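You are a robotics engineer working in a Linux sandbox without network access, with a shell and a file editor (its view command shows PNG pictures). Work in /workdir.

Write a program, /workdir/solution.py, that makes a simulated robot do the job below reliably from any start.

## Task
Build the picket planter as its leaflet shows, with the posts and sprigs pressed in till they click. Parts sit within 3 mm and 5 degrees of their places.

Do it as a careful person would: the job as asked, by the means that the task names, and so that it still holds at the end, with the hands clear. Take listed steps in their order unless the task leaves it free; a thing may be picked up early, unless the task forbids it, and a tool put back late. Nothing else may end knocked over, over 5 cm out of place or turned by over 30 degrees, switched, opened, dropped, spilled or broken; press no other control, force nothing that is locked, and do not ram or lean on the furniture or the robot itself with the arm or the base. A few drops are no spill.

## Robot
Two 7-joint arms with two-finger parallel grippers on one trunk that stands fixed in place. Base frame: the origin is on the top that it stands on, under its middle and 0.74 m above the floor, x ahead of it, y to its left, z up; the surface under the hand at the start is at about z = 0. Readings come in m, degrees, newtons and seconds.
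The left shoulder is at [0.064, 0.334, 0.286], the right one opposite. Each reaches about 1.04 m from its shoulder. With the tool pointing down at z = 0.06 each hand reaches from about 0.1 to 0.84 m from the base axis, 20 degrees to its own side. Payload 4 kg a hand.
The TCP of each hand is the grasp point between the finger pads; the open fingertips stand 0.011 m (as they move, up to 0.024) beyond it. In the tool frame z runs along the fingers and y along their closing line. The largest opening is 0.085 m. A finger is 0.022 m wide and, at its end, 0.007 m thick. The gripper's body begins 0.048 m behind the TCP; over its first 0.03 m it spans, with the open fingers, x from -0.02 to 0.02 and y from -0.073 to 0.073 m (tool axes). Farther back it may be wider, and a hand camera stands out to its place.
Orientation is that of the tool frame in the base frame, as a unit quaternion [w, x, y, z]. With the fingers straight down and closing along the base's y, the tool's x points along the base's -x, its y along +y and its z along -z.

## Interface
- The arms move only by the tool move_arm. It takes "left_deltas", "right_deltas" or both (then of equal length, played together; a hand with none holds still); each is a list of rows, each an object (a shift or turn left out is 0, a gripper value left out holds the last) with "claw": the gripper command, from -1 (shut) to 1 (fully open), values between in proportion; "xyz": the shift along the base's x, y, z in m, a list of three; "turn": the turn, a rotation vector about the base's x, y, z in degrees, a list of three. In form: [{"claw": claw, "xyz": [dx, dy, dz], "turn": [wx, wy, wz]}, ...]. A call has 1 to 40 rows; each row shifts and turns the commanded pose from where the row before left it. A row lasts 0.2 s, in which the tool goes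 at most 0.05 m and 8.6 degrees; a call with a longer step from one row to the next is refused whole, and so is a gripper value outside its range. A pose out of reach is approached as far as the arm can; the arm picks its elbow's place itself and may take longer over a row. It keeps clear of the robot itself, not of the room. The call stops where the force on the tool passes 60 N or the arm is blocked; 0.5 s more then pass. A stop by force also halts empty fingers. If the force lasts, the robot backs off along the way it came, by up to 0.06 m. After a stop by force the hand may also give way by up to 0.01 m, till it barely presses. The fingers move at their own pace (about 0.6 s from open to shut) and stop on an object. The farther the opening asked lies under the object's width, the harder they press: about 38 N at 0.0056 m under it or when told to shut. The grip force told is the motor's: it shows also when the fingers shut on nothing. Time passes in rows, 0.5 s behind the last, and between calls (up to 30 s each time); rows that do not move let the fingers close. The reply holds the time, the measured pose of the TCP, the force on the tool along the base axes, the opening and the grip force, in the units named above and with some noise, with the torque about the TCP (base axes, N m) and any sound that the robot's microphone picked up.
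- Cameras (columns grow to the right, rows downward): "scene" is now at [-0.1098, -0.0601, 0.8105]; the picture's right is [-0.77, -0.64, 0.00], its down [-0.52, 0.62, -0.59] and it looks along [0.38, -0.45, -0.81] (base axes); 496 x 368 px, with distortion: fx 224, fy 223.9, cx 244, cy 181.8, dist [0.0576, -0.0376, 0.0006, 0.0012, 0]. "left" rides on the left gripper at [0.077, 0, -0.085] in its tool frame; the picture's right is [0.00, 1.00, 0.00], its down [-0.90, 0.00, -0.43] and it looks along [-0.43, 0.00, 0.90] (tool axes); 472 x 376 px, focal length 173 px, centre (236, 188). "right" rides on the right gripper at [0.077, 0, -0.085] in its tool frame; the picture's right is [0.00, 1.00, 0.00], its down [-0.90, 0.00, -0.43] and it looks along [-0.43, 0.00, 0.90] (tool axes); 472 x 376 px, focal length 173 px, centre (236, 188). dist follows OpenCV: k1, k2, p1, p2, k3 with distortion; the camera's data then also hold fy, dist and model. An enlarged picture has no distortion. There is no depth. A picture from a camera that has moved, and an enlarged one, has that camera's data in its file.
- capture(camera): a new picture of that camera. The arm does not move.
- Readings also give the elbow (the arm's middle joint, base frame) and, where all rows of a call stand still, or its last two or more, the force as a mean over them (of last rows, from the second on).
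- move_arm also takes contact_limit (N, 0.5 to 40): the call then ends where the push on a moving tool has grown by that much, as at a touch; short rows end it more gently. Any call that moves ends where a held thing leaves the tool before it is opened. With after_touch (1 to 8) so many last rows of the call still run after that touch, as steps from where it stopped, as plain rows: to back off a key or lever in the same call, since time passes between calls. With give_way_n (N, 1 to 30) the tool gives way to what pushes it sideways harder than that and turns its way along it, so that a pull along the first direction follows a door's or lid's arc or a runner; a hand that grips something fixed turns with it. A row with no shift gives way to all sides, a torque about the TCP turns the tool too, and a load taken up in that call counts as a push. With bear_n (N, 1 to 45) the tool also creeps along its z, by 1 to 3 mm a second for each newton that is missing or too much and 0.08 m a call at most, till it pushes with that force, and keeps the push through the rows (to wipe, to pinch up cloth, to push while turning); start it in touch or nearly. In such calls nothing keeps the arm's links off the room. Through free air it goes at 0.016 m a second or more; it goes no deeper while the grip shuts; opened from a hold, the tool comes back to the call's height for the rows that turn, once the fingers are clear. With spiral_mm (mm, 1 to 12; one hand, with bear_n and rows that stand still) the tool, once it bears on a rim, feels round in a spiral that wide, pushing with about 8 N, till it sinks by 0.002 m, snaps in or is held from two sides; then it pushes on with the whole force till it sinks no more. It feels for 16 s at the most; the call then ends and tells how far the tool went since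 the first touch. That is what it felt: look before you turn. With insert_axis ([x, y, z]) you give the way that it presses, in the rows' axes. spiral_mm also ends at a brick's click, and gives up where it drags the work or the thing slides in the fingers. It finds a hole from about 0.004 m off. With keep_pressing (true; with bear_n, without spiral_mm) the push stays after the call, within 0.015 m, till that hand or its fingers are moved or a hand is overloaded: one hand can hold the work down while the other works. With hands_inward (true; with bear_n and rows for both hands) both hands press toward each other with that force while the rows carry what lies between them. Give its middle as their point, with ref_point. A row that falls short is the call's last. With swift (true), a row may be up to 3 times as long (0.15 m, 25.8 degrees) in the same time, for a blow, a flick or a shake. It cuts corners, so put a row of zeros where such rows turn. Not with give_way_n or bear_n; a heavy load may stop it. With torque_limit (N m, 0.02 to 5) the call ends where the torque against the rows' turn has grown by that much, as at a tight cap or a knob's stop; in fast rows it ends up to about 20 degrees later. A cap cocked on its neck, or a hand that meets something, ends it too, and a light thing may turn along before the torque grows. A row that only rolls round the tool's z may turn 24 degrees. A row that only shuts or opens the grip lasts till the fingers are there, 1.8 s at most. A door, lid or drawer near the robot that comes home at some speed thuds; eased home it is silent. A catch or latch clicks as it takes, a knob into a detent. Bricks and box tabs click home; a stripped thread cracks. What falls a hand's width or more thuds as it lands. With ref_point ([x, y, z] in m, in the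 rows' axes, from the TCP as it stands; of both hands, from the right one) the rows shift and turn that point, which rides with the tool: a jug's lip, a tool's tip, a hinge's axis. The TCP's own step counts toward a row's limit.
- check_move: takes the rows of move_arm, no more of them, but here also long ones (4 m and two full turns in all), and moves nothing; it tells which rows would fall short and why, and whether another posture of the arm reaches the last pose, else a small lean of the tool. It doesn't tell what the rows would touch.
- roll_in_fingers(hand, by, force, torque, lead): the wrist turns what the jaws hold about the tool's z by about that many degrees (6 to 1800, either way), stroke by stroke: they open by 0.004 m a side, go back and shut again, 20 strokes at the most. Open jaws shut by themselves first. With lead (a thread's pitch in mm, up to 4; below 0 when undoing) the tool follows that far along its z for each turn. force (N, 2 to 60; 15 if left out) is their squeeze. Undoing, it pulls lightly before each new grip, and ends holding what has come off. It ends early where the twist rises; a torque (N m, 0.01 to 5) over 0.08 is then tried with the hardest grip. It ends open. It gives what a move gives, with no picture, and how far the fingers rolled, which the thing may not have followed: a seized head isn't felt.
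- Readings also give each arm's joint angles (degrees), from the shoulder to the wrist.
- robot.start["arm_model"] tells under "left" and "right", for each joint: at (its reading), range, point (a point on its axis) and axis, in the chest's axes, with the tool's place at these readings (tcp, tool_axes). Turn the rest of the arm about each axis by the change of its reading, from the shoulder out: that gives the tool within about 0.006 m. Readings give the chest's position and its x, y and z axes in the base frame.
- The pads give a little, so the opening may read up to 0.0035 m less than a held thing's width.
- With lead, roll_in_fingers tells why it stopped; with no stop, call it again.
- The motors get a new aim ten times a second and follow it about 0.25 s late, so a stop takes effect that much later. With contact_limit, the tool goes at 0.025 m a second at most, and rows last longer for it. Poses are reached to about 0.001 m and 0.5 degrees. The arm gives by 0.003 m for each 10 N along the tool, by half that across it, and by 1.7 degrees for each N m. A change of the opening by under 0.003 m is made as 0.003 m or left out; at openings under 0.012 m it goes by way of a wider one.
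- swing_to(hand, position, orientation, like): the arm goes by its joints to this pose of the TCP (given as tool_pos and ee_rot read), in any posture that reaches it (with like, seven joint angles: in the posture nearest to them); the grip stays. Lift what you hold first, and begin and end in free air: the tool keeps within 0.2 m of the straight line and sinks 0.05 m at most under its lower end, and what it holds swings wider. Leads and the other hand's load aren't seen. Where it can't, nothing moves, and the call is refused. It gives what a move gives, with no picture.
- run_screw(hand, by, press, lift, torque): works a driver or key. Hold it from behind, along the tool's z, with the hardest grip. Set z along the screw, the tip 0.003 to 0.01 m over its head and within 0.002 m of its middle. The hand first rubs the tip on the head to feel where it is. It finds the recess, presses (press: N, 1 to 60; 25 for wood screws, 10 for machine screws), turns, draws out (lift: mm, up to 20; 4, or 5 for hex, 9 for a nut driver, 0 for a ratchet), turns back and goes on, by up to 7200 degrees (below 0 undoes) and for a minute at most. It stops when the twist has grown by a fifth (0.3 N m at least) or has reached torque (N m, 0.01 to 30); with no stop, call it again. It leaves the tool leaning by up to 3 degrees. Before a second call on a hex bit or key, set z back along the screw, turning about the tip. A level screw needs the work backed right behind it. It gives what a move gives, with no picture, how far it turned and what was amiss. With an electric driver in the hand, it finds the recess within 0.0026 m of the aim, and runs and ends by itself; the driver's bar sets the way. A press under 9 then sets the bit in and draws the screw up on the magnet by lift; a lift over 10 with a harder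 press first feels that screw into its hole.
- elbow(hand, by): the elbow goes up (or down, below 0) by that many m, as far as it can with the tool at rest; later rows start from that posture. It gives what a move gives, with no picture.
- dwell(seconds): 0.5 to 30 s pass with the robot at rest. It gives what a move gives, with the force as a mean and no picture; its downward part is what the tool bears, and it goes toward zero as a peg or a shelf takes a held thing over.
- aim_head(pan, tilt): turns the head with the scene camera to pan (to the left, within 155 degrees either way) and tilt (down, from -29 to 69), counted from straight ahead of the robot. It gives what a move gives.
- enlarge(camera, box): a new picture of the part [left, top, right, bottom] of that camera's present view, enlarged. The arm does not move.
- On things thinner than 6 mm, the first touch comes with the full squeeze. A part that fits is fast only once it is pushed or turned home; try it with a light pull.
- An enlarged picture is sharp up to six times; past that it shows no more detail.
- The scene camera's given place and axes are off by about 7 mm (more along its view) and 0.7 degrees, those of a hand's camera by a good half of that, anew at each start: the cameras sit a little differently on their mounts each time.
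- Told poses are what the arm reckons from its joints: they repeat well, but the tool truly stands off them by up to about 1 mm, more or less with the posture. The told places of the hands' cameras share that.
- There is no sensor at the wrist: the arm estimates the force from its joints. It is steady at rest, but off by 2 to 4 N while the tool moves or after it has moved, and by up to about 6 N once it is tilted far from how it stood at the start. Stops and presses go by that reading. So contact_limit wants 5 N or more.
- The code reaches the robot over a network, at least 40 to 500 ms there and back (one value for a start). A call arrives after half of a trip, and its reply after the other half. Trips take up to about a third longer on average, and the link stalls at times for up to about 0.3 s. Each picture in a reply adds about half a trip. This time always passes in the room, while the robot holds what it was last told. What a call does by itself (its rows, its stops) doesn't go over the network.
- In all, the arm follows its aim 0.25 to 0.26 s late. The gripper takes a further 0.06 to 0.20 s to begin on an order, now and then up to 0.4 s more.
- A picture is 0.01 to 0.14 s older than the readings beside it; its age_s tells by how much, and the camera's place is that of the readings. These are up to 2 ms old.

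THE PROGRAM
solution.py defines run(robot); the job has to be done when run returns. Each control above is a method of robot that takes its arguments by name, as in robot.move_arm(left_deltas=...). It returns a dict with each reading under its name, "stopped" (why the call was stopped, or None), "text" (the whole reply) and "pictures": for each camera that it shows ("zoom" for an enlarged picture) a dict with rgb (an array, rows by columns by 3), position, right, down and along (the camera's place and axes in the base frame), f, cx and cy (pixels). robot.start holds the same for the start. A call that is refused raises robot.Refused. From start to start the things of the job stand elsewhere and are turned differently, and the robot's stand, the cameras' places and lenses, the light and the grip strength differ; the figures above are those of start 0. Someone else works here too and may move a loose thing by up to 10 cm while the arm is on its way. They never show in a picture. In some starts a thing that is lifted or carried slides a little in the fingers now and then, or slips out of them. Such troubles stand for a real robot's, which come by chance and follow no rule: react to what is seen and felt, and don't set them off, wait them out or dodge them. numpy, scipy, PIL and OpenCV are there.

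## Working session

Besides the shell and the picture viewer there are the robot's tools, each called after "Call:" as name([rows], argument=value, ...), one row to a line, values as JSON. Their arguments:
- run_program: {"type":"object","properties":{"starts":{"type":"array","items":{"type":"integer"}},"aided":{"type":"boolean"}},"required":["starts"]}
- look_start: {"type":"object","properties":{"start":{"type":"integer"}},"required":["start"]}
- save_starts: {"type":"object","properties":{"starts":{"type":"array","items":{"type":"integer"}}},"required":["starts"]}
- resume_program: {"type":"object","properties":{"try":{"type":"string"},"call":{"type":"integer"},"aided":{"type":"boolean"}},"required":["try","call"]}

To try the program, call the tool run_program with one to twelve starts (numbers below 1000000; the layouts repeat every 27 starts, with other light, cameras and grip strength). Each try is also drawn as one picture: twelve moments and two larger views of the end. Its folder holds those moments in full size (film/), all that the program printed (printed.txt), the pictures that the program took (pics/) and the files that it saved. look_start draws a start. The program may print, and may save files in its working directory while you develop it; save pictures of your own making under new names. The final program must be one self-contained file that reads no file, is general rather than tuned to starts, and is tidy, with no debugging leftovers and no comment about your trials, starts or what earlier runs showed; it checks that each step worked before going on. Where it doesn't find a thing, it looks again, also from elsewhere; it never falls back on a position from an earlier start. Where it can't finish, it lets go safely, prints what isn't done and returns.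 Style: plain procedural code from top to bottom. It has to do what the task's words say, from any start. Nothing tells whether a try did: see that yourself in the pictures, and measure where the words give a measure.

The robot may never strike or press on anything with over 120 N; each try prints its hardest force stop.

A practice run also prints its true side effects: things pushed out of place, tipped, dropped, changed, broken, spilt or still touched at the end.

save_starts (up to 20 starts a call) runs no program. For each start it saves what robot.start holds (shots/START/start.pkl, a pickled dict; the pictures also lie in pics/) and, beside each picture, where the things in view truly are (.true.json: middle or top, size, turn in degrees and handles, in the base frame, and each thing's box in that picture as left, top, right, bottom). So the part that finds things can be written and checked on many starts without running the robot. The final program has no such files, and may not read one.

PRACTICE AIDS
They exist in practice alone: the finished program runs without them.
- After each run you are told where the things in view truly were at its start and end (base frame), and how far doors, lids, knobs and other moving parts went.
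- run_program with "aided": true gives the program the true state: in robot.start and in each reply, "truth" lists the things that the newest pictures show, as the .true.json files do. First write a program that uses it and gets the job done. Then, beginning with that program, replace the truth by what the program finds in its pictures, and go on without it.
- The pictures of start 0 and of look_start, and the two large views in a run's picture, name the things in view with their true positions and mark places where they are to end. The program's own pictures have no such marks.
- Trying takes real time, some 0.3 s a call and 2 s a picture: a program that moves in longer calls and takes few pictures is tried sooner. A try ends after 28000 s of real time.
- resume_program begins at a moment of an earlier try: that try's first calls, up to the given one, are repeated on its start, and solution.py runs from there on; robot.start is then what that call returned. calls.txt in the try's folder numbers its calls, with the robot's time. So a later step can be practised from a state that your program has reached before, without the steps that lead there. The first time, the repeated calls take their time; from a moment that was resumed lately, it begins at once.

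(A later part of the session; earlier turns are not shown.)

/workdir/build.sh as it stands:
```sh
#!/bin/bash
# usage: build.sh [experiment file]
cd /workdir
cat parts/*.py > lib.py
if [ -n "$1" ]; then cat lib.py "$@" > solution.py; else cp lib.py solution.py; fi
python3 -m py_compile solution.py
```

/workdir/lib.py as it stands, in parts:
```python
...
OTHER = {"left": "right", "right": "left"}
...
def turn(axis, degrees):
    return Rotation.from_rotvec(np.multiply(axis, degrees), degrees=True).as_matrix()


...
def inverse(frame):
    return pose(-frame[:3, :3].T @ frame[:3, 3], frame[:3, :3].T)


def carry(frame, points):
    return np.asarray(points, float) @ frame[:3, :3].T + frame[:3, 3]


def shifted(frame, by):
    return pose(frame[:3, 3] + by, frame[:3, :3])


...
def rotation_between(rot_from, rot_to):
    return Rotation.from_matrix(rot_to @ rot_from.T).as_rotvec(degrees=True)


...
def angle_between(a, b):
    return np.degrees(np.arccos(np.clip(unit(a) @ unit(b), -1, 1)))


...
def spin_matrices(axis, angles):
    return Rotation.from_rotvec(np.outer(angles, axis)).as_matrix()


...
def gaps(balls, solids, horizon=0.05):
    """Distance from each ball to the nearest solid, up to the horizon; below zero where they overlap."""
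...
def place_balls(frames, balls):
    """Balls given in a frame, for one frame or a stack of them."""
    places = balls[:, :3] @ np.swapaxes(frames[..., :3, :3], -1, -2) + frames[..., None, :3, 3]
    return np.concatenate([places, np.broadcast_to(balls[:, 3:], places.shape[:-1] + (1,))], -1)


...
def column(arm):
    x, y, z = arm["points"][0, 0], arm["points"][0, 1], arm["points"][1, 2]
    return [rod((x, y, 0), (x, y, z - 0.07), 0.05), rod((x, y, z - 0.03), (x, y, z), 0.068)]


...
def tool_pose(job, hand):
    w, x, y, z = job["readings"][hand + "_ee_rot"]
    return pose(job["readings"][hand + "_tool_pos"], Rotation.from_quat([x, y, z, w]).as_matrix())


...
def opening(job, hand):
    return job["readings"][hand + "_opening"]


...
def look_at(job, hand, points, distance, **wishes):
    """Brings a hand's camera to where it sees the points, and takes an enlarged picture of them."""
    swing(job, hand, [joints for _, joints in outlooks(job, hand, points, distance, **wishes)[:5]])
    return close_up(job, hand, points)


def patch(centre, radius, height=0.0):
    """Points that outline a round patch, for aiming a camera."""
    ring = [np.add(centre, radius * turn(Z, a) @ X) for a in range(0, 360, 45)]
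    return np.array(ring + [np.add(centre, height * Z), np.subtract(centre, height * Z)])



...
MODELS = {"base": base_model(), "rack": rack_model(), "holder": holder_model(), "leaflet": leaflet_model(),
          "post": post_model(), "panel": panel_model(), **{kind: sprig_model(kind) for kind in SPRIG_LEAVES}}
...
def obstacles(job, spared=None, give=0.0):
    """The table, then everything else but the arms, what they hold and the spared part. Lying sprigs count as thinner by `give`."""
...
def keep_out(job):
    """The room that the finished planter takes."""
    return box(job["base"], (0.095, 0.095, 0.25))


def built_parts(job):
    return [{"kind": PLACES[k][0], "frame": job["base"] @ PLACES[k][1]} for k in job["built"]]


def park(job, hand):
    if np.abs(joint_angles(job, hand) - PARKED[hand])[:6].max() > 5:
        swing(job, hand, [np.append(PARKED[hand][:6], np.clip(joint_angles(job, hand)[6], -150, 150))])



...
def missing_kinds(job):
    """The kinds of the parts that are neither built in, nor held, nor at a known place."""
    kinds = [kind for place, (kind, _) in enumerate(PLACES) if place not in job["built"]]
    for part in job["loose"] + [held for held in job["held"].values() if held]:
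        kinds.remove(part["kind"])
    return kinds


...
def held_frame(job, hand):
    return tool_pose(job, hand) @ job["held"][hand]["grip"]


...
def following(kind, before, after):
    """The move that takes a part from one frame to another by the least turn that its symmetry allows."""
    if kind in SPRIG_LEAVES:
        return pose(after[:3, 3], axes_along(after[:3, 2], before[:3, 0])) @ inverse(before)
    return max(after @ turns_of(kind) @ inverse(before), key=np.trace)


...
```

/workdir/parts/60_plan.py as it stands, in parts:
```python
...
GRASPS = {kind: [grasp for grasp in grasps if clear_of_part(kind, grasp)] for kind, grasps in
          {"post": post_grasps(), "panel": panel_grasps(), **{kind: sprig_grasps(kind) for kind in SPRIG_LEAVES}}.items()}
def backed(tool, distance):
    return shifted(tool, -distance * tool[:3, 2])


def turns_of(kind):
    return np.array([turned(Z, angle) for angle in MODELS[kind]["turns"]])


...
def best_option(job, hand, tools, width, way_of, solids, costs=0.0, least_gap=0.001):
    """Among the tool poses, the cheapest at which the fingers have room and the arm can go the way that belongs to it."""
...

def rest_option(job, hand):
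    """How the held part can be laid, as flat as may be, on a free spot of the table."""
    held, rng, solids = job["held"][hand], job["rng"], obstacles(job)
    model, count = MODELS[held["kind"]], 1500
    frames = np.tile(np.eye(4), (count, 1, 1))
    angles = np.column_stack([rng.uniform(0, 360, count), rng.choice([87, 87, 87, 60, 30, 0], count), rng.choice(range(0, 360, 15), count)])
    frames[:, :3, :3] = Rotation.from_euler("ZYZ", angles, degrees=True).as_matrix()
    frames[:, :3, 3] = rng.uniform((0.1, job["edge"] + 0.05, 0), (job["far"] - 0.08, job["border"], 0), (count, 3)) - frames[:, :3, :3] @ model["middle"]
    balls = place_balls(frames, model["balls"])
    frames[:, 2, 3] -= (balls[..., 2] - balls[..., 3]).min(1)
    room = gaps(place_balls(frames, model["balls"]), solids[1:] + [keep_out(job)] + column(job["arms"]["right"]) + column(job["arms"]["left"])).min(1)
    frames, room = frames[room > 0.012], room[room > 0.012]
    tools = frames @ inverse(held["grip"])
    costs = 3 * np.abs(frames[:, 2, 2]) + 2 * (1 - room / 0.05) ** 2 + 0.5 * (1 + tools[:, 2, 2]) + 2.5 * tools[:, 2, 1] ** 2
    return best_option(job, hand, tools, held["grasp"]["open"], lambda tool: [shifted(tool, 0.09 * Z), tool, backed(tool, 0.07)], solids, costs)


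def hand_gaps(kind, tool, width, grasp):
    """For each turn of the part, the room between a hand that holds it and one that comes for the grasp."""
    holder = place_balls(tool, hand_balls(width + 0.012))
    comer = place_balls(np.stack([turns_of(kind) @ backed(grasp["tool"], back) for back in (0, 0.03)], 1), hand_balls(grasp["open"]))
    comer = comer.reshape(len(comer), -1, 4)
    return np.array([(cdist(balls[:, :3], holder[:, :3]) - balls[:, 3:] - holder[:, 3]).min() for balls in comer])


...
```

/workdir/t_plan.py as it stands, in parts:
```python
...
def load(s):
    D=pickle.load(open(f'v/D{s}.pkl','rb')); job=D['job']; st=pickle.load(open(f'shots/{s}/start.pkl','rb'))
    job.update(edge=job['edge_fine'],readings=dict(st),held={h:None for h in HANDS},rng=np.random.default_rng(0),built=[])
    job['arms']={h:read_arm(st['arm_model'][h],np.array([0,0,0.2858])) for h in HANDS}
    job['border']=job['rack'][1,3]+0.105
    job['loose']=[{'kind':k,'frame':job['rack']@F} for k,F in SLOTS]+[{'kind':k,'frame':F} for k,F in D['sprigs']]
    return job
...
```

```bash
cd /workdir && python3 - <<'EOF'
P='parts/60_plan.py'
s=open(P).read()
a=s.index('def rest_option'); b=s.index('def hand_gaps')
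s=s[:a]+'''def rest_option(job, hand):
    """How the held part can be laid, as flat as may be, on a free spot of the table."""
    held, rng, solids = job["held"][hand], job["rng"], obstacles(job)
    model, count = MODELS[held["kind"]], 2500
    others = solids[1:] + [keep_out(job)] + column(job["arms"]["right"]) + column(job["arms"]["left"])
    for tilt in (88, 60, 30, 0):
        frames = np.tile(np.eye(4), (count, 1, 1))
        frames[:, :3, :3] = spin_matrices(Z, rng.uniform(0, 2 * np.pi, count)) @ turn(X, tilt)
        spots = rng.uniform((0.05, job["edge"] + 0.05, 0), (job["far"] - 0.08, job["border"], 0), (count, 3))
        frames[:, :3, 3] = spots - frames[:, :3, :3] @ model["middle"]
        frames[:, 2, 3] -= (carry(frames[0], model["balls"][:, :3])[:, 2] - model["balls"][:, 3]).min()
        room = gaps(place_balls(frames, model["balls"]), others).min(1)
        costs = 2 * (1 - room / 0.05) ** 2 + 1.5 * np.linalg.norm(spots - (0.35, job["edge"] + 0.4, 0), axis=1)
        best = [k for k in np.argsort(costs) if room[k] > 0.008][:60]
        tools = (frames[best, None] @ turns_of(held["kind"]) @ inverse(held["grip"])).reshape(-1, 4, 4)
        costs = np.repeat(costs[best], len(model["turns"])) + 0.5 * (1 + tools[:, 2, 2]) + 2.5 * tools[:, 2, 1] ** 2
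        option = best and best_option(job, hand, tools, held["grasp"]["open"], lambda tool: [shifted(tool, 0.09 * Z), tool, backed(tool, 0.07)], solids, costs)
        if option:
            return option
    return None


'''+s[b:]
open(P,'w').write(s)
EOF
cat > exp/dev.py <<'EOF'


# ======== development harness
import pickle, time, os, sys, traceback
np.set_printoptions(precision=4, suppress=True, linewidth=200)
class Spy:
    def __init__(s, robot, calls=0):
        s.r = robot; s.calls = calls; s.start = robot.start; s.Refused = robot.Refused; s.truth = robot.start.get('truth', []); s.spent = {}; s.t = 0
    def __getattr__(s, k):
        f = getattr(s.r, k)
        def g(**a):
            s.calls += 1; t = time.time()
            try: r = f(**a)
            except s.Refused as e:
                print('   #%d %s REFUSED %s' % (s.calls, k, e)); raise
            finally: s.spent[k] = s.spent.get(k, 0) + time.time() - t
            s.last = r; s.t = r.get('time', s.t)
            if r.get('pictures') and 'truth' in r: s.truth = r['truth']
            snd = r.get('heard')
            if r.get('stopped') or snd: print('   #%d %s t=%.0f stopped=%s %s' % (s.calls, k, s.t, (r.get('stopped') or '-').replace('the force on the tool changed by as much as was asked', 'touch'), snd or ''))
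            return r
        return g
def snapshot(job, tag=''):
    name = 'job_%d.pkl' % job['robot'].calls
    pickle.dump({k: v for k, v in job.items() if k != 'robot'}, open(name, 'wb'))
def restore(robot, path):
    job = pickle.load(open(path, 'rb')); job['robot'] = Spy(robot, int(path.split('_')[-1][:-4])); JOB['job'] = job
    for h in job['held'].values():
        if h: h['grasp'] = min(GRASPS[h['kind']], key=lambda g: np.abs(g['tool'] - h['grasp']['tool']).sum() + abs(g['open'] - h['grasp']['open']))
    return job
def state(job, h):
    r = job['readings']; return '%s %s op %.4f gf %.0f F %s M %s' % (h, r[h+'_tool_pos'], r[h+'_opening'], r[h+'_grasp_force'], r[h+'_contact_force'], r[h+'_moment'])
def keep(view, name):
    pickle.dump(dict({k: v for k, v in view.items() if k not in ('colours', 'slopes', 'edge_distance')}, truth=JOB['job']['robot'].truth), open(name + '.pkl', 'wb'))
def fr(F):
    if F is None: return 'None'
    return '%s %s' % ((F[:3, 3] * 1000).round(1), Rotation.from_matrix(F[:3, :3]).as_euler('ZYX', degrees=True).round(1))
JOB = {}
CENTRE = {'tall': .0985, 'short': .0795, 'blossom': .0825, 'post': .0525, 'panel': .049, 'base': 0.026}
def truth_of(kind, F):
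    c = carry(F, [0, 0, CENTRE[kind]])
    T = [t for t in JOB['job']['robot'].truth if kind in t['name']]
    if not T: return ''
    t = min(T, key=lambda t: np.linalg.norm(c - t['centre']))
    return 'err %s tilt %s/%.0f' % ((1000 * (c - t['centre'])).round(1), t['tilt'], angle_between(F[:3, 2], Z))
def lean_of(g): return int(round(np.degrees(np.arctan2(-g['tool'][0,2],-g['tool'][2,2]))))
def opt(o): return '%s%s%d/%d' % (o['hand'][0].upper(), o['grasp']['zone'][0], lean_of(o['grasp']), 1000 * o['grasp']['open'])
def trace():
    g = globals(); T0 = time.time()
    def now(): r = JOB['job']['robot']; return '#%d t=%.0f real=%.0f' % (r.calls, r.t, time.time() - T0)
    def wrap(name, after=None, before=None):
        f = g[name]
        def w(*a, **k):
            if before: before(*a, **k)
            t = time.time(); r = f(*a, **k); JOB.setdefault('spent', {}); JOB['spent'][name] = JOB['spent'].get(name, 0) + time.time() - t
            if after: after(r, *a, **k)
            return r
        g[name] = w
    nj = g['new_job']
    def new(robot):
        JOB['job'] = nj(Spy(robot)); return JOB['job']
    g['new_job'] = new
    wrap('close_up', lambda v, job, *a, **k: keep(v, 'v%d' % job['robot'].calls))
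    wrap('refit', lambda r, part, views, *a, **k: print('  refit #%d' % JOB['job']['robot'].calls, part['kind'], fr(part['frame']), r, '%.2f' % JOB.get('share', 0), truth_of(part['kind'], part['frame'])))
    wrap('fit_shape', lambda r, *a, **k: JOB.update(share=r[1]))
    wrap('fit_part', lambda r, *a, **k: JOB.update(share=r[1]))
    wrap('fit_share', lambda r, *a, **k: print('  one view %.2f' % r))
    mg = g['measure_grip']
    def measure(job, hand, views, *a):
        g0 = job['held'][hand]['grip']; r = mg(job, hand, views, *a); h = job['held'][hand]
        print('  grip #%d' % job['robot'].calls, fr(following(h['kind'], np.eye(4), inverse(g0) @ h['grip'])), 'share %.2f op %.4f' % (r, opening(job, hand)), truth_of(h['kind'], held_frame(job, hand)))
        return r
    g['measure_grip'] = measure
    wrap('aim_part', lambda r, job, hand, place: print('  aim', fr(job['base']), '%.2f' % JOB['share'], 'to go', ((r - tool_pose(job, hand))[:3, 3] * 1000).round(1), rotation_between(tool_pose(job, hand)[:3, :3], r[:3, :3]).round(1)))
    wrap('next_step', before=lambda job: snapshot(job))
    wrap('pick_up', before=lambda job, o: print('PICK', now(), o['part']['kind'], opt(o), 'cost %.1f give %.3f' % (o['cost'], o['give']), fr(o['frame'])))
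    wrap('pass_over', before=lambda job, h, gr: print('PASS', now(), opt({'hand': OTHER[h], 'grasp': gr})))
    wrap('set_in', before=lambda job, h, p: print('SET', now(), p, opt(dict(job['held'][h], hand=h))))
    wrap('lay_down', before=lambda job, h: print('LAY', now(), h))
    wrap('press_from_above', before=lambda job, p: print('PRESS', now(), p))
    wrap('recover', before=lambda job: (snapshot(job), print('RECOVER', now(), state(job, 'left'), state(job, 'right'))))
    def stock(r, job, *a):
        print('STOCK', now(), 'base', fr(job['base']), 'rack', fr(job['rack']), 'holder', fr(job['holder']), 'edge %.3f' % job['edge'], 'missing', missing_kinds(job))
        for p in job['loose']:
            if 'slot' not in p: print('     ', p['kind'], fr(p['frame']))
    wrap('take_stock', stock); wrap('first_survey', stock)
    for name in ('find_way', 'outlooks', 'choose_pick', 'plan_pass', 'place_options', 'make_view', 'rate_postures', 'find_edges', 'climb'): wrap(name)
def summary():
    job = JOB['job']; r = job['robot']
    print('TIMES robot', {k: round(v) for k, v in r.spent.items()}, 'own', {k: round(v) for k, v in JOB['spent'].items()})
    if r.truth:
        try:
            look_at(job, 'right', patch(carry(job['base'], 0.08 * Z), 0.13), 0.36, slant=20); park(job, 'right')
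            print('TRUE base', truth_of('base', job['base']), [truth_of(p['kind'], p['frame']) for p in built_parts(job)])
        except Trouble as e: print(e)
    print('END built', len(job['built']), 'calls', r.calls, 't %.0f' % r.t)
_run = run
def run(robot):
    trace()
    try: _run(robot)
    finally: snapshot(JOB['job']); summary()
EOF
./build.sh exp/dev.py
```

```text
(no output)
```

Call:
run_program(starts=[0,13], aided=true)

```text
start 0: the program crashed; ended at 566 s after 306 calls; force stops 0; side effects: pp sprig0 is still touched; picture: runs/022_start0/film.png
truly, at the start (base frame, m): planter base middle [0.22, -0.368, 0.026], turned -88.0 degrees; fence panel middle [0.177, -0.16, 0.053], turned -92.0 degrees; fence panel middle [0.227, -0.162, 0.053], turned -92.0 degrees; fence panel middle [0.277, -0.163, 0.053], turned -92.0 degrees; fence panel middle [0.327, -0.165, 0.053], turned -92.0 degrees; corner post middle [0.124, -0.095, 0.058], turned -92.0 degrees; corner post middle [0.122, -0.137, 0.058], turned -92.0 degrees; corner post middle [0.121, -0.179, 0.058], turned -92.0 degrees; corner post middle [0.12, -0.221, 0.058], turned -92.0 degrees; tall mandarin sprig middle [0.426, -0.255, 0.017], turned 169.0 degrees; blossom sprig middle [0.24, -0.643, 0.018], turned 85.0 degrees; blossom sprig middle [0.035, -0.521, 0.018], turned -148.0 degrees; short mandarin sprig middle [0.373, -0.368, 0.025], turned -14.0 degrees; short mandarin sprig middle [0.374, -0.663, 0.025], turned 57.0 degrees; short mandarin sprig middle [0.458, -0.57, 0.025], turned -17.0 degrees; short mandarin sprig middle [0.465, -0.361, 0.025], turned -48.0 degrees
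truly, at the end (base frame, m): planter base middle [0.22, -0.368, 0.026], turned -88.0 degrees; fence panel middle [0.218, -0.297, 0.068], turned -178.0 degrees; fence panel middle [0.292, -0.367, 0.068], turned -89.0 degrees; fence panel middle [0.221, -0.44, 0.068], turned -178.0 degrees; fence panel middle [0.147, -0.37, 0.068], turned -88.0 degrees; corner post middle [0.293, -0.438, 0.057], turned -178.0 degrees; corner post middle [0.146, -0.298, 0.057], turned 91.0 degrees; corner post middle [0.29, -0.294, 0.057], turned -89.0 degrees; corner post middle [0.15, -0.442, 0.057], turned 92.0 degrees; tall mandarin sprig middle [0.556, -0.177, 0.845], turned 153.0 degrees; blossom sprig middle [0.24, -0.643, 0.018], turned 85.0 degrees; blossom sprig middle [0.035, -0.521, 0.018], turned -148.0 degrees; short mandarin sprig middle [0.373, -0.368, 0.025], turned -14.0 degrees; short mandarin sprig middle [0.374, -0.663, 0.025], turned 57.0 degrees; short mandarin sprig middle [0.458, -0.57, 0.025], turned -17.0 degrees; short mandarin sprig middle [0.465, -0.361, 0.025], turned -48.0 degrees
wing_to REFUSED it found no way there; nothing moved
Trouble: the left arm found no clear way.
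RECOVER #298 t=558 real=776 left [0.5469, -0.1656, 0.8552] op 0.0040 gf 33 F [1.5, -1.0, -5.0] M [-0.75, -0.32, -0.19] right [0.3223, -0.3285, 0.6645] op 0.0168 gf 0 F [1.3, 3.5, 0.4] M [-0.11, 0.23, -0.22]
  grip #299 [ 0.5  0.  -0.3] [ 0.  -0.2 -0. ] share 0.64 op 0.0040 err [ 4.2 -8.8  3. ] tilt 178/167
   #300 swing_to REFUSED it found no way there; nothing moved
Trouble: the left arm found no clear way.
RECOVER #300 t=558 real=777 left [0.5469, -0.1656, 0.8552] op 0.0040 gf 33 F [1.5, -1.0, -5.0] M [-0.75, -0.32, -0.19] right [0.3223, -0.3285, 0.6645] op 0.0168 gf 0 F [1.3, 3.5, 0.4] M [-0.11, 0.23, -0.22]
  grip #301 [ 0.7  0.1 -0.2] [-0.  -0.3  0.1] share 0.65 op 0.0040 err [  4.4 -10.    3.1] tilt 178/167
   #302 swing_to REFUSED it found no way there; nothing moved
Trouble: the left arm found no clear way.
   #303 swing_to REFUSED it found no way there; nothing moved
TIMES robot {'swing_to': 280, 'enlarge': 32, 'move_arm': 406} own {'make_view': 2, 'find_way': 3, 'rate_postures': 22, 'outlooks': 2, 'close_up': 33, 'climb': 2, 'find_edges': 2, 'fit_shape': 24, 'fit_part': 8, 'first_survey': 72, 'place_options': 7, 'choose_pick': 19, 'refit': 1, 'fit_share': 1, 'pick_up': 246, 'next_step': 682, 'aim_part': 25, 'set_in': 413, 'plan_pass': 0}
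TRUE base err [-0.9 -0.7  0. ] tilt 0/0 ['err [-0.2 -1.  -0. ] tilt 0/0', 'err [-0.6 -1.  -0. ] tilt 0/0', 'err [-0.6 -0.4 -0. ] tilt 0/0', 'err [-1.2 -0.4 -0. ] tilt 0/0', 'err [ 0.1 -0.4 -0.5] tilt 0/0', 'err [-0.2 -0.7 -0.5] tilt 0/0', 'err [-0.9 -0.  -0.5] tilt 0/0', 'err [-0.6  0.3 -0.5] tilt 0/0']
END built 8 calls 306 t 566
Traceback (most recent call last):
  File "solution.py", line 2282, in run
    try: _run(robot)
         ~~~~^^^^^^^
  File "solution.py", line 2181, in run
    park(job, hand)
    ~~~~^^^^^^^^^^^
  File "solution.py", line 1160, in park
    swing(job, hand, [np.append(PARKED[hand][:6], np.clip(joint_angles(job, hand)[6], -150, 150))])
    ~~~~~^^^^^^^^^^^^^^^^^^^^^^^^^^^^^^^^^^^^^^^^^^^^^^^^^^^^^^^^^^^^^^^^^^^^^^^^^^^^^^^^^^^^^^^^^^
  File "solution.py", line 442, in swing
    raise Trouble(f"the {hand} arm found no clear way")
<run_path>.Trouble: the left arm found no clear way

start 13: the program ran to its end; ended at 1591 s after 695 calls; force stops 0; side effects: none; picture: runs/022_start13/film.png
truly, at the start (base frame, m): planter base middle [0.172, -0.068, 0.026], turned -89.0 degrees; fence panel middle [0.3, 0.129, 0.053], turned -88.0 degrees; fence panel middle [0.35, 0.13, 0.053], turned -88.0 degrees; fence panel middle [0.4, 0.131, 0.053], turned -88.0 degrees; fence panel middle [0.45, 0.133, 0.053], turned -88.0 degrees; corner post middle [0.244, 0.19, 0.058], turned -88.0 degrees; corner post middle [0.245, 0.148, 0.058], turned -88.0 degrees; corner post middle [0.246, 0.106, 0.058], turned -88.0 degrees; corner post middle [0.247, 0.064, 0.058], turned -88.0 degrees; tall mandarin sprig middle [0.332, -0.07, 0.024], turned 119.0 degrees; blossom sprig middle [0.107, -0.181, 0.017], turned 107.0 degrees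; blossom sprig middle [0.23, -0.413, 0.018], turned -91.0 degrees; short mandarin sprig middle [0.364, -0.362, 0.025], turned 109.0 degrees; short mandarin sprig middle [0.372, -0.161, 0.027], turned 118.0 degrees; short mandarin sprig middle [0.502, -0.107, 0.025], turned 117.0 degrees; short mandarin sprig middle [0.47, -0.372, 0.025], turned 119.0 degrees
truly, at the end (base frame, m): planter base middle [0.173, -0.069, 0.026], turned -89.0 degrees; fence panel middle [0.3, 0.129, 0.053], turned -88.0 degrees; fence panel middle [0.244, -0.067, 0.068], turned 91.0 degrees; fence panel middle [0.175, -0.142, 0.068], turned -179.0 degrees; fence panel middle [0.1, -0.07, 0.068], turned -89.0 degrees; corner post middle [0.103, -0.143, 0.057], turned -179.0 degrees; corner post middle [0.099, 0.001, 0.057], turned 1.0 degrees; corner post middle [0.243, 0.005, 0.057], turned -178.0 degrees; corner post middle [0.247, -0.139, 0.057], turned 91.0 degrees; tall mandarin sprig middle [0.446, -0.017, 0.017], turned -72.0 degrees; blossom sprig middle [0.107, -0.181, 0.017], turned 107.0 degrees; blossom sprig middle [0.23, -0.413, 0.018], turned -91.0 degrees; short mandarin sprig middle [0.364, -0.362, 0.025], turned 109.0 degrees; short mandarin sprig middle [0.372, -0.161, 0.027], turned 118.0 degrees; short mandarin sprig middle [0.502, -0.107, 0.025], turned 117.0 degrees; short mandarin sprig middle [0.47, -0.372, 0.025], turned 119.0 degrees
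.04]
STOCK #676 t=1520 real=2157 base [171.9 -68.    0. ] [91.4  0.   0. ] rack [ 597.4 -200.    -0. ] [-157.9    0.     0. ] holder [ 314.7 -258.6   -0. ] [0. 0. 0.] edge -0.433 missing []
      short [ 292.1 -389.8   29.6] [-155.3   85.6 -177.1]
      short [ 434.4 -146.9   27. ] [157.   88.3 125.7]
      short [ 308.6 -206.3   31.8] [-148.8   86.1  174.5]
      tall [541.8  -9.1   2.5] [-178.2   81.8   -2.1]
      short [ 405.2 -414.    25.7] [46.5 86.  11.7]
      blossom [ 306.9 -421.2    2.1] [168.6  66.2  -2. ]
      blossom [  26.7 -181.6    3.4] [-12.   80.1 -12.8]
PICK #676 t=1520 real=2158 panel Rt-30/20 cost 1.7 give 0.000 [ 597.4 -200.     4. ] [-67.9  -0.    0. ]
  refit #679 panel [ 597.4 -200.     4. ] [-67.9  -0.    0. ] False 0.23 err [ 353.4 -133.   -15. ] tilt 0/0
Trouble: the panel is not where it was.
RECOVER #679 t=1543 real=2177 left [0.3221, 0.329, 0.6644] op 0.0198 gf 0 F [2.2, -2.6, -0.3] M [0.57, 0.24, 0.27] right [0.574, -0.1428, 0.1372] op 0.0198 gf 0 F [-0.4, -1.2, 1.9] M [0.33, -0.09, 0.13]
STOCK #691 t=1563 real=2213 base [172.1 -67.9   0. ] [91.5  0.   0. ] rack [ 592.6 -193.7    0. ] [-175.6   -0.     0. ] holder [ 315.  -258.6   -0. ] [ 0.1 -0.   0. ] edge -0.433 missing []
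      short [ 292.2 -389.6   29.2] [-154.3   86.7 -176.3]
      short [ 434.8 -146.6   26.7] [-117.8   88.6 -149.1]
      short [ 308.6 -206.2   30.6] [-149.4   86.5  174. ]
      tall [541.8  -8.1   1.1] [-177.8   81.1   -2.1]
      blossom [ 311.2 -420.3    8. ] [-115.9   64.2   67.8]
      short [ 405.2 -412.8   25.5] [49.6 82.1 14.5]
      blossom [  33.6 -186.3   15.1] [-77.   65.1 -78. ]
Trouble: no panel can be reached.
Not done: ['panel', 'tall', 'blossom', 'blossom', 'short', 'short', 'short', 'short']
TIMES robot {'swing_to': 1064, 'enlarge': 111, 'move_arm': 737} own {'make_view': 4, 'find_way': 4, 'rate_postures': 35, 'outlooks': 15, 'close_up': 115, 'climb': 21, 'find_edges': 5, 'fit_shape': 196, 'fit_part': 65, 'first_survey': 88, 'place_options': 15, 'choose_pick': 22, 'refit': 2, 'fit_share': 1, 'lay_down': 28, 'take_stock': 202, 'recover': 714, 'pick_up': 192, 'next_step': 805, 'aim_part': 59, 'set_in': 349, 'plan_pass': 2, 'pass_over': 246}
TRUE base err [-0.9  1.1  0. ] tilt 0/0 ['err [-1.  1. -0.] tilt 0/0', 'err [-0.8  0.9 -0. ] tilt 0/0', 'err [-0.7  1.2 -0. ] tilt 0/0', 'err [-1.   1.2 -0. ] tilt 0/0', 'err [ 0.1  0.2 -0.5] tilt 0/0', 'err [-1.   2.1 -0.5] tilt 0/0', 'err [ 0.1  0.9 -0.5] tilt 0/0']
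END built 7 calls 695 t 1591
```

```bash
cd /workdir; grep -n -v "^      " runs/022_start0/printed.txt | sed -n '1,40p;100,150p' | cut -c1-220
```

```text
1:STOCK #30 t=61 real=72 base [ 219.2 -367.9    0. ] [91.6  0.   0. ] rack [ 228.6 -153.3   -0. ] [ 0.6 -0.  -0. ] holder [ 264.1 -560.5   -0. ] [-0. -0. -0.] edge -0.735 missing []
9:PICK #30 t=61 real=75 post Rt-10/27 cost 0.3 give 0.000 [123.  -91.4   6. ] [ 0.6 -0.  -0. ]
10:  refit #36 post [123.3 -95.6   6. ] [-1.6  0.  -0.5] True 0.85 err [-0.6 -0.2  0.5] tilt 0/0
11:  one view 0.85
12:  grip #42 [-0.6  0.4 -0.8] [-0.  -0.2  0.1] share 0.75 op 0.0180 err [-1.1  0.4  0. ] tilt 0/0
13:SET #42 t=95 real=108 0 Rt-10/27
14:  grip #45 [ 0.5 -0.   0.4] [ 0.  -0.1 -0.1] share 0.81 op 0.0180 err [-0.4 -0.5  0.3] tilt 1/0
15:  aim [ 219.5 -367.5    0. ] [91.6  0.   0. ] 0.77 to go [  0.9   1.  -60.2] [ 0.1  0.  -0. ]
16:  grip #48 [ 0.3 -0.8 -0. ] [-0.1  0.1 -0. ] share 0.76 op 0.0180 err [0.  0.  0.7] tilt 1/0
17:  aim [ 219.2 -367.7    0. ] [91.6  0.   0. ] 0.81 to go [  0.3   0.3 -19.7] [ 0.   0.1 -0. ]
18:   #50 move_arm t=111 stopped=stopped in row 20 (right hand): touch; the commanded pose now lies on the row's line, as far along as the tool got 
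19:   #55 move_arm t=116 stopped=- snap
20:PICK #58 t=120 real=150 post Lt-10/27 cost 0.3 give 0.000 [ 123.8 -175.4    6. ] [ 0.6 -0.  -0. ]
21:  refit #63 post [ 120.5 -178.4    6. ] [-1.8  0.2  0.3] True 0.64 err [-0.3  0.3  0.5] tilt 0/0
22:  one view 0.65
23:  grip #69 [ 0.1 -2.1 -0.9] [-0.  -0.5 -0.7] share 0.78 op 0.0180 err [ 0.4 -1.1  0.3] tilt 0/0
24:SET #69 t=143 real=176 1 Lt-10/27
25:  grip #72 [ 0.3  0.6 -0. ] [ 0.1  0.1 -0. ] share 0.78 op 0.0180 err [ 0.1 -0.5  0.1] tilt 0/0
26:  aim [ 219.7 -368.     0. ] [91.5  0.   0. ] 0.84 to go [  0.7  -0.6 -60.1] [-0.   0.2  0.1]
27:  grip #75 [-0.5 -0.1  0.1] [0.1 0.1 0. ] share 0.78 op 0.0180 err [0.1 0.  0.5] tilt 0/0
28:  aim [ 219.7 -368.     0. ] [91.5  0.   0. ] 0.95 to go [  0.9  -0.1 -19.5] [-0.1  0.1 -0.1]
29:   #77 move_arm t=159 stopped=stopped in row 23 (left hand): touch; the commanded pose now lies on the row's line, as far along as the tool got 
30:   #86 move_arm t=168 stopped=- snap
31:PICK #89 t=172 real=227 post Lt-30/27 cost 1.3 give 0.000 [ 123.4 -133.4    6. ] [ 0.6 -0.  -0. ]
32:  refit #99 post [ 120.5 -137.9    5.6] [-1.5 -0.4 -0.2] True 0.77 err [-1.8 -0.7  0.1] tilt 0/0
33:  one view 0.76
34:  grip #105 [ 1.4  0.9 -0.4] [-0.3 -0.4 -0. ] share 0.60 op 0.0180 err [-1.4  0.1  0.5] tilt 0/1
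35:SET #105 t=202 real=258 2 Lt-30/27
36:  grip #109 [ 1.7 -1.1  0.8] [ 0.2 -0.6 -0.1] share 0.71 op 0.0180 err [1.2 0.2 0.3] tilt 1/0
37:  aim [ 219.9 -368.4    0. ] [91.4  0.   0. ] 0.90 to go [  1.6  -1.6 -60.4] [ 0.2 -0.4 -0.4]
38:  grip #112 [ 0.  -0.  -0.8] [-0.1  0.   0.1] share 0.78 op 0.0180 err [1.1 0.2 0.2] tilt 1/0
39:  aim [ 220.  -368.4    0. ] [91.4  0.   0. ] 0.83 to go [  0.1  -0.5 -19.6] [-0.  -0.1  0.2]
40:   #114 move_arm t=227 stopped=stopped in row 22 (left hand): touch; the commanded pose now lies on the row's line, as far along as the tool got 
41:   #120 move_arm t=233 stopped=- snap
42:PICK #123 t=237 real=317 post Rt-30/27 cost 0.7 give 0.000 [ 124.3 -217.4    6. ] [ 0.6 -0.  -0. ]
43:  refit #131 post [ 119.3 -220.6    5.8] [-1.5 -0.  -0.4] True 0.83 err [-0.7  0.8  0.3] tilt 0/0
44:  one view 0.83
45:  grip #137 [-1.2 -1.5 -0.6] [ 0.   0.6 -0.4] share 0.74 op 0.0180 err [-0.5 -0.  -0.3] tilt 1/1
46:SET #137 t=265 real=347 3 Rt-30/27
47:  grip #141 [0.9 0.3 0.1] [-0.3 -0.2  0.2] share 0.88 op 0.0180 err [-0.2 -0.1  0.1] tilt 1/0
107:   #262 move_arm t=500 stopped=stopped in row 9 (left hand): touch; the commanded pose now lies on the row's line, as far along as the tool got 
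108:  grip #265 [-0.7  0.6 -0.2] [0.  0.2 0.3] share 0.64 op 0.0080 err [ 0.  -0.2 -0.1] tilt 1/0
109:  aim [ 219.1 -368.7    0. ] [91.3  0.   0. ] 0.64 to go [  2.2   0.6 -90.6] [-0.3 -0.2  0.1]
110:PICK #270 t=518 real=723 tall Ll-75/26 cost 1.7 give 0.000 [ 384.2 -343.1    4.5] [63.4 82.1 -0.8]
111:  refit #274 tall [ 380.  -343.9    2.7] [63.5 80.8 -0.8] True 0.47 err [-3.9 -1.2  1.4] tilt 82/81
112:  refit #278 tall [ 383.8 -342.6   -1.9] [63.6 80.  -1.4] True 0.50 err [-1.4  0.3 -1.7] tilt 82/80
113:  one view 0.61
114:  grip #284 [ 0.1  2.6 -0.3] [-0.  -0.   0.7] share 0.37 op 0.0040 err [-1.   0.7 -2.2] tilt 82/80
115:  grip #284 [ 5.9 -0.  -0.1] [ 0.  -2.4 -0.2] share 0.41 op 0.0040 err [-1.2  1.  -4. ] tilt 82/78
116:PASS #284 t=548 real=755 Rt0/45
117:   #286 swing_to REFUSED it found no way there; nothing moved
118:Trouble: the left arm found no clear way.
119:RECOVER #286 t=552 real=761 left [0.1953, -0.4058, 0.4045] op 0.0040 gf 34 F [-2.9, -3.3, -5.2] M [-0.73, 0.08, -0.45] right [0.3222, -0.3286, 0.6645] op 0.0168 gf 0 F [1.4, 3.3, 0.7] M [-0.09, 0.27, -0.19]
120:  grip #287 [-0.1  0.1 -0.4] [-0.   0.1 -0.1] share 0.40 op 0.0040 err [-3.6 -1.7 -0.7] tilt 145/140
121:  grip #287 [11.  -0.1  0.9] [ 0.  -4.9 -0.4] share 0.51 op 0.0040 err [-5.4 -2.4 -2.6] tilt 145/136
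122:   #290 swing_to REFUSED it found no way there; nothing moved
123:Trouble: the left arm found no clear way.
124:RECOVER #290 t=558 real=771 left [0.5469, -0.1656, 0.8552] op 0.0040 gf 33 F [1.5, -1.0, -5.0] M [-0.75, -0.32, -0.19] right [0.3223, -0.3285, 0.6645] op 0.0168 gf 0 F [1.3, 3.5, 0.4] M [-0.11, 0.23, -0.22]
125:  grip #291 [ 0.7 -0.3 -0.3] [ 0.  -0.3 -0.2] share 0.50 op 0.0040 err [ 2.  -7.3  1.3] tilt 178/172
126:  grip #291 [ 9.   0.4 -1.6] [-0.  -4.   0.4] share 0.61 op 0.0040 err [ 3.7 -9.   2.8] tilt 178/168
127:   #292 swing_to REFUSED it found no way there; nothing moved
128:Trouble: the left arm found no clear way.
129:RECOVER #292 t=558 real=773 left [0.5469, -0.1656, 0.8552] op 0.0040 gf 33 F [1.5, -1.0, -5.0] M [-0.75, -0.32, -0.19] right [0.3223, -0.3285, 0.6645] op 0.0168 gf 0 F [1.3, 3.5, 0.4] M [-0.11, 0.23, -0.22]
130:  grip #293 [ 0.4 -0.1 -0.1] [ 0.  -0.1 -0.1] share 0.65 op 0.0040 err [ 3.7 -9.2  2.9] tilt 178/168
131:   #294 swing_to REFUSED it found no way there; nothing moved
132:Trouble: the left arm found no clear way.
133:RECOVER #294 t=558 real=774 left [0.5469, -0.1656, 0.8552] op 0.0040 gf 33 F [1.5, -1.0, -5.0] M [-0.75, -0.32, -0.19] right [0.3223, -0.3285, 0.6645] op 0.0168 gf 0 F [1.3, 3.5, 0.4] M [-0.11, 0.23, -0.22]
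134:  grip #295 [0.7 0.  0.1] [ 0.  -0.2 -0. ] share 0.64 op 0.0040 err [ 3.9 -8.4  2.7] tilt 178/167
135:   #296 swing_to REFUSED it found no way there; nothing moved
136:Trouble: the left arm found no clear way.
137:RECOVER #296 t=558 real=775 left [0.5469, -0.1656, 0.8552] op 0.0040 gf 33 F [1.5, -1.0, -5.0] M [-0.75, -0.32, -0.19] right [0.3223, -0.3285, 0.6645] op 0.0168 gf 0 F [1.3, 3.5, 0.4] M [-0.11, 0.23, -0.22]
138:  grip #297 [ 0.7 -0.  -0. ] [-0.  -0.3  0. ] share 0.63 op 0.0040 err [ 4.1 -8.6  2.7] tilt 178/167
139:   #298 swing_to REFUSED it found no way there; nothing moved
140:Trouble: the left arm found no clear way.
141:RECOVER #298 t=558 real=776 left [0.5469, -0.1656, 0.8552] op 0.0040 gf 33 F [1.5, -1.0, -5.0] M [-0.75, -0.32, -0.19] right [0.3223, -0.3285, 0.6645] op 0.0168 gf 0 F [1.3, 3.5, 0.4] M [-0.11, 0.23, -0.22]
142:  grip #299 [ 0.5  0.  -0.3] [ 0.  -0.2 -0. ] share 0.64 op 0.0040 err [ 4.2 -8.8  3. ] tilt 178/167
143:   #300 swing_to REFUSED it found no way there; nothing moved
144:Trouble: the left arm found no clear way.
145:RECOVER #300 t=558 real=777 left [0.5469, -0.1656, 0.8552] op 0.0040 gf 33 F [1.5, -1.0, -5.0] M [-0.75, -0.32, -0.19] right [0.3223, -0.3285, 0.6645] op 0.0168 gf 0 F [1.3, 3.5, 0.4] M [-0.11, 0.23, -0.22]
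146:  grip #301 [ 0.7  0.1 -0.2] [-0.  -0.3  0.1] share 0.65 op 0.0040 err [  4.4 -10.    3.1] tilt 178/167
147:   #302 swing_to REFUSED it found no way there; nothing moved
148:Trouble: the left arm found no clear way.
149:   #303 swing_to REFUSED it found no way there; nothing moved
150:TIMES robot {'swing_to': 280, 'enlarge': 32, 'move_arm': 406} own {'make_view': 2, 'find_way': 3, 'rate_postures': 22, 'outlooks': 2, 'close_up': 33, 'climb': 2, 'find_edges': 2, 'fit_shape': 24, 'fit_part': 8, 'firs
151:TRUE base err [-0.9 -0.7  0. ] tilt 0/0 ['err [-0.2 -1.  -0. ] tilt 0/0', 'err [-0.6 -1.  -0. ] tilt 0/0', 'err [-0.6 -0.4 -0. ] tilt 0/0', 'err [-1.2 -0.4 -0. ] tilt 0/0', 'err [ 0.1 -0.4 -0.5] tilt 0/0', 'err [-0.2
152:END built 8 calls 306 t 566
153:Traceback (most recent call last):
154:  File "<frozen runpy>", line 203, in _run_module_as_main
155:  File "<frozen runpy>", line 88, in _run_code
```

```bash
cd /workdir && grep -n -v "^      " runs/022_start13/printed.txt | grep -n -E "PICK|PASS|SET|LAY|Trouble|STOCK|RECOVER|REFUSED|stopped=[^t-]" | cut -c1-200 | head -70
```

```text
1:1:STOCK #32 t=80 real=88 base [172.3 -67.2   0. ] [91.5  0.   0. ] rack [350.6 129.9   0. ] [ 4.5  0.  -0. ] holder [ 314.9 -258.8   -0. ] [-0.  0. -0.] edge -0.433 missing []
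2:9:PICK #32 t=80 real=94 tall Ll-90/26 cost 3.1 give 0.000 [ 244.7 -112.5   21.3] [23.2 89.  -3.4]
8:15:Trouble: the tall is not as it was in the fingers.
9:16:RECOVER #43 t=127 real=139 left [0.2876, -0.0918, 0.1296] op 0.0046 gf 36 F [0.3, -0.3, 0.8] M [0.37, 0.02, -0.05] right [0.3223, -0.3285, 0.6644] op 0.0851 gf 0 F [0.2, -0.7, 1.0] M [0.07, -0.12
12:19:LAY #44 t=127 real=140 left
13:20:STOCK #65 t=174 real=206 base [171.6 -66.9   0. ] [91.5  0.   0. ] rack [350.6 133.9  -0. ] [5. 0. 0.] holder [ 315.  -258.5   -0. ] [ 0.1 -0.  -0. ] edge -0.433 missing []
14:28:PICK #65 t=174 real=208 post Lt-10/27 cost 0.1 give 0.000 [251.5  61.9   6. ] [5. 0. 0.]
18:32:SET #76 t=205 real=239 0 Lt-10/27
23:37:   #83 move_arm t=226 stopped=stopped in row 22 (left hand): touch; the commanded pose now lies on the row's line, as far along as the tool got 
25:39:PICK #91 t=235 real=289 post Rt0/27 cost 0.1 give 0.000 [247.8 103.8   6. ] [5. 0. 0.]
29:43:SET #103 t=264 real=320 1 Rt0/27
34:48:   #110 move_arm t=289 stopped=stopped in row 22 (right hand): touch; the commanded pose now lies on the row's line, as far along as the tool got 
36:50:PICK #120 t=300 real=380 post Rt-10/27 cost 0.2 give 0.000 [244.1 145.6   6. ] [5. 0. 0.]
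40:54:SET #130 t=328 real=411 2 Rt-10/27
45:59:   #137 move_arm t=344 stopped=stopped in row 21 (right hand): touch; the commanded pose now lies on the row's line, as far along as the tool got 
47:61:PICK #145 t=353 real=453 post Lt-10/27 cost 0.2 give 0.000 [240.4 187.5   6. ] [5. 0. 0.]
51:65:SET #156 t=382 real=488 3 Lt-10/27
56:70:   #165 move_arm t=398 stopped=stopped in row 22 (left hand): touch; the commanded pose now lies on the row's line, as far along as the tool got 
58:72:PICK #176 t=410 real=545 panel Lt0/20 cost 0.3 give 0.000 [450.2 142.6   4. ] [95. -0.  0.]
62:76:SET #186 t=429 real=567 4 Lt0/20
67:81:PICK #197 t=454 real=607 panel Lt0/20 cost 0.3 give 0.000 [400.4 138.3   4. ] [95. -0.  0.]
71:85:SET #207 t=472 real=628 5 Lt0/20
76:90:   #215 move_arm t=484 stopped=stopped in row 10 (left hand): touch; the commanded pose now lies on the row's line, as far along as the tool got 
79:93:   #220 move_arm t=490 stopped=stopped in row 7 (left hand): touch; the commanded pose now lies on the row's line, as far along as the tool got 
82:96:   #225 move_arm t=495 stopped=stopped in row 7 (left hand): touch; the commanded pose now lies on the row's line, as far along as the tool got 
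85:99:   #230 move_arm t=501 stopped=stopped in row 8 (left hand): touch; the commanded pose now lies on the row's line, as far along as the tool got 
88:102:   #235 move_arm t=507 stopped=stopped in row 6 (left hand): touch; the commanded pose now lies on the row's line, as far along as the tool got 
91:105:   #240 move_arm t=513 stopped=stopped in row 9 (left hand): touch; the commanded pose now lies on the row's line, as far along as the tool got 
94:108:   #245 move_arm t=519 stopped=stopped in row 9 (left hand): touch; the commanded pose now lies on the row's line, as far along as the tool got 
95:109:Trouble: the panel did not go in.
96:110:RECOVER #246 t=520 real=703 left [0.1788, -0.1432, 0.1829] op 0.0080 gf 39 F [1.2, -0.3, -1.0] M [0.35, 0.07, 0.04] right [0.3223, -0.3286, 0.6645] op 0.0251 gf 0 F [1.2, -2.0, 1.6] M [0.38, 0.
98:112:STOCK #264 t=553 real=762 base [173.1 -67.3   0. ] [91.9  0.   0. ] rack [ 596.  -194.7    0. ] [-172.8   -0.     0. ] holder [ 315.  -258.6   -0. ] [-0.  0.  0.] edge -0.433 missing []
99:120:SET #264 t=553 real=762 5 Lt0/20
108:129:   #283 move_arm t=614 stopped=stopped in row 12 (left hand): touch; the commanded pose now lies on the row's line, as far along as the tool got 
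111:132:   #288 move_arm t=620 stopped=stopped in row 7 (left hand): touch; the commanded pose now lies on the row's line, as far along as the tool got 
114:135:   #293 move_arm t=626 stopped=stopped in row 10 (left hand): touch; the commanded pose now lies on the row's line, as far along as the tool got 
117:138:   #298 move_arm t=632 stopped=stopped in row 11 (left hand): touch; the commanded pose now lies on the row's line, as far along as the tool got 
120:141:   #303 move_arm t=641 stopped=stopped in row 24 (left hand): touch; the commanded pose now lies on the row's line, as far along as the tool got 
121:142:Trouble: the panel did not go in.
122:143:RECOVER #304 t=643 real=896 left [0.1655, -0.1436, 0.1802] op 0.0080 gf 38 F [1.6, -1.6, -0.5] M [0.46, 0.36, -0.07] right [0.3225, -0.3288, 0.6648] op 0.0251 gf 0 F [0.0, -2.0, 0.7] M [0.32, 
125:146:STOCK #322 t=675 real=953 base [171.9 -68.2   0. ] [91.2  0.   0. ] rack [ 595.8 -194.5   -0. ] [-173.1   -0.     0. ] holder [ 314.8 -258.5   -0. ] [-0.  0.  0.] edge -0.433 missing []
126:154:SET #322 t=675 real=953 5 Lt0/20
133:161:Trouble: the panel can't be set in as it is held.
134:162:RECOVER #329 t=699 real=985 left [0.1627, -0.1419, 0.1999] op 0.0080 gf 39 F [2.1, -1.8, 0.6] M [0.51, 0.46, 0.11] right [0.323, -0.3282, 0.6649] op 0.0251 gf 0 F [0.5, -0.3, 0.6] M [0.06, -0.
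136:164:STOCK #346 t=727 real=1037 base [172.  -68.4   0. ] [91.3  0.   0. ] rack [ 595.9 -194.8   -0. ] [-172.5    0.     0. ] holder [ 314.9 -258.6   -0. ] [-0.  0.  0.] edge -0.433 missing []
137:172:PASS #346 t=727 real=1037 Rl150/20
142:177:PASS #360 t=770 real=1098 Lt0/20
145:180:   #365 swing_to REFUSED it found no way there; nothing moved
146:181:   #366 swing_to REFUSED it found no way there; nothing moved
147:182:   #367 swing_to REFUSED it found no way there; nothing moved
148:183:   #369 swing_to REFUSED it found no way there; nothing moved
149:184:   #373 swing_to REFUSED it found no way there; nothing moved
150:185:Trouble: the left arm found no clear way.
151:186:RECOVER #373 t=790 real=1126 left [0.4581, 0.0587, 0.4704] op 0.0198 gf 0 F [1.8, -1.2, -0.3] M [0.43, 0.27, -0.13] right [0.398, -0.1094, 0.4193] op 0.0080 gf 40 F [-1.2, -2.4, -1.7] M [0.23,
154:189:STOCK #387 t=817 real=1176 base [171.7 -68.3   0. ] [91.2  0.   0. ] rack [295.7 118.8   0. ] [-178.5    0.    -0. ] holder [ 314.7 -258.6   -0. ] [ 0. -0.  0.] edge -0.433 missing []
155:197:PASS #387 t=817 real=1176 Lt0/20
158:200:   #392 swing_to REFUSED it found no way there; nothing moved
159:201:   #393 swing_to REFUSED it found no way there; nothing moved
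163:205:SET #404 t=865 real=1237 5 Lt0/20
168:210:PICK #415 t=894 real=1282 panel Lt0/20 cost 0.3 give 0.000 [345.7 120.1   4. ] [-88.5   0.    0. ]
172:214:SET #425 t=919 real=1306 6 Lt0/20
177:219:   #433 move_arm t=938 stopped=stopped in row 12 (left hand): touch; the commanded pose now lies on the row's line, as far along as the tool got 
181:223:   #438 move_arm t=945 stopped=stopped in row 13 (left hand): touch; the commanded pose now lies on the row's line, as far along as the tool got 
185:227:   #443 move_arm t=954 stopped=stopped in row 18 (left hand): touch; the commanded pose now lies on the row's line, as far along as the tool got 
189:231:   #448 move_arm t=964 stopped=stopped in row 26 (left hand): touch; the commanded pose now lies on the row's line, as far along as the tool got 
193:235:   #453 move_arm t=974 stopped=stopped in row 25 (left hand): touch; the commanded pose now lies on the row's line, as far along as the tool got 
197:239:   #458 move_arm t=984 stopped=stopped in row 21 (left hand): touch; the commanded pose now lies on the row's line, as far along as the tool got 
201:243:   #463 move_arm t=996 stopped=stopped in row 29 (left hand): touch; the commanded pose now lies on the row's line, as far along as the tool got 
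202:244:Trouble: the panel did not go in.
203:245:RECOVER #464 t=998 real=1428 left [0.2503, -0.0539, 0.1868] op 0.0080 gf 39 F [2.3, -0.4, -1.2] M [0.39, 0.35, -0.03] right [0.3226, -0.3282, 0.6645] op 0.0167 gf 0 F [0.2, -1.6, 2.5] M [0.19,
```

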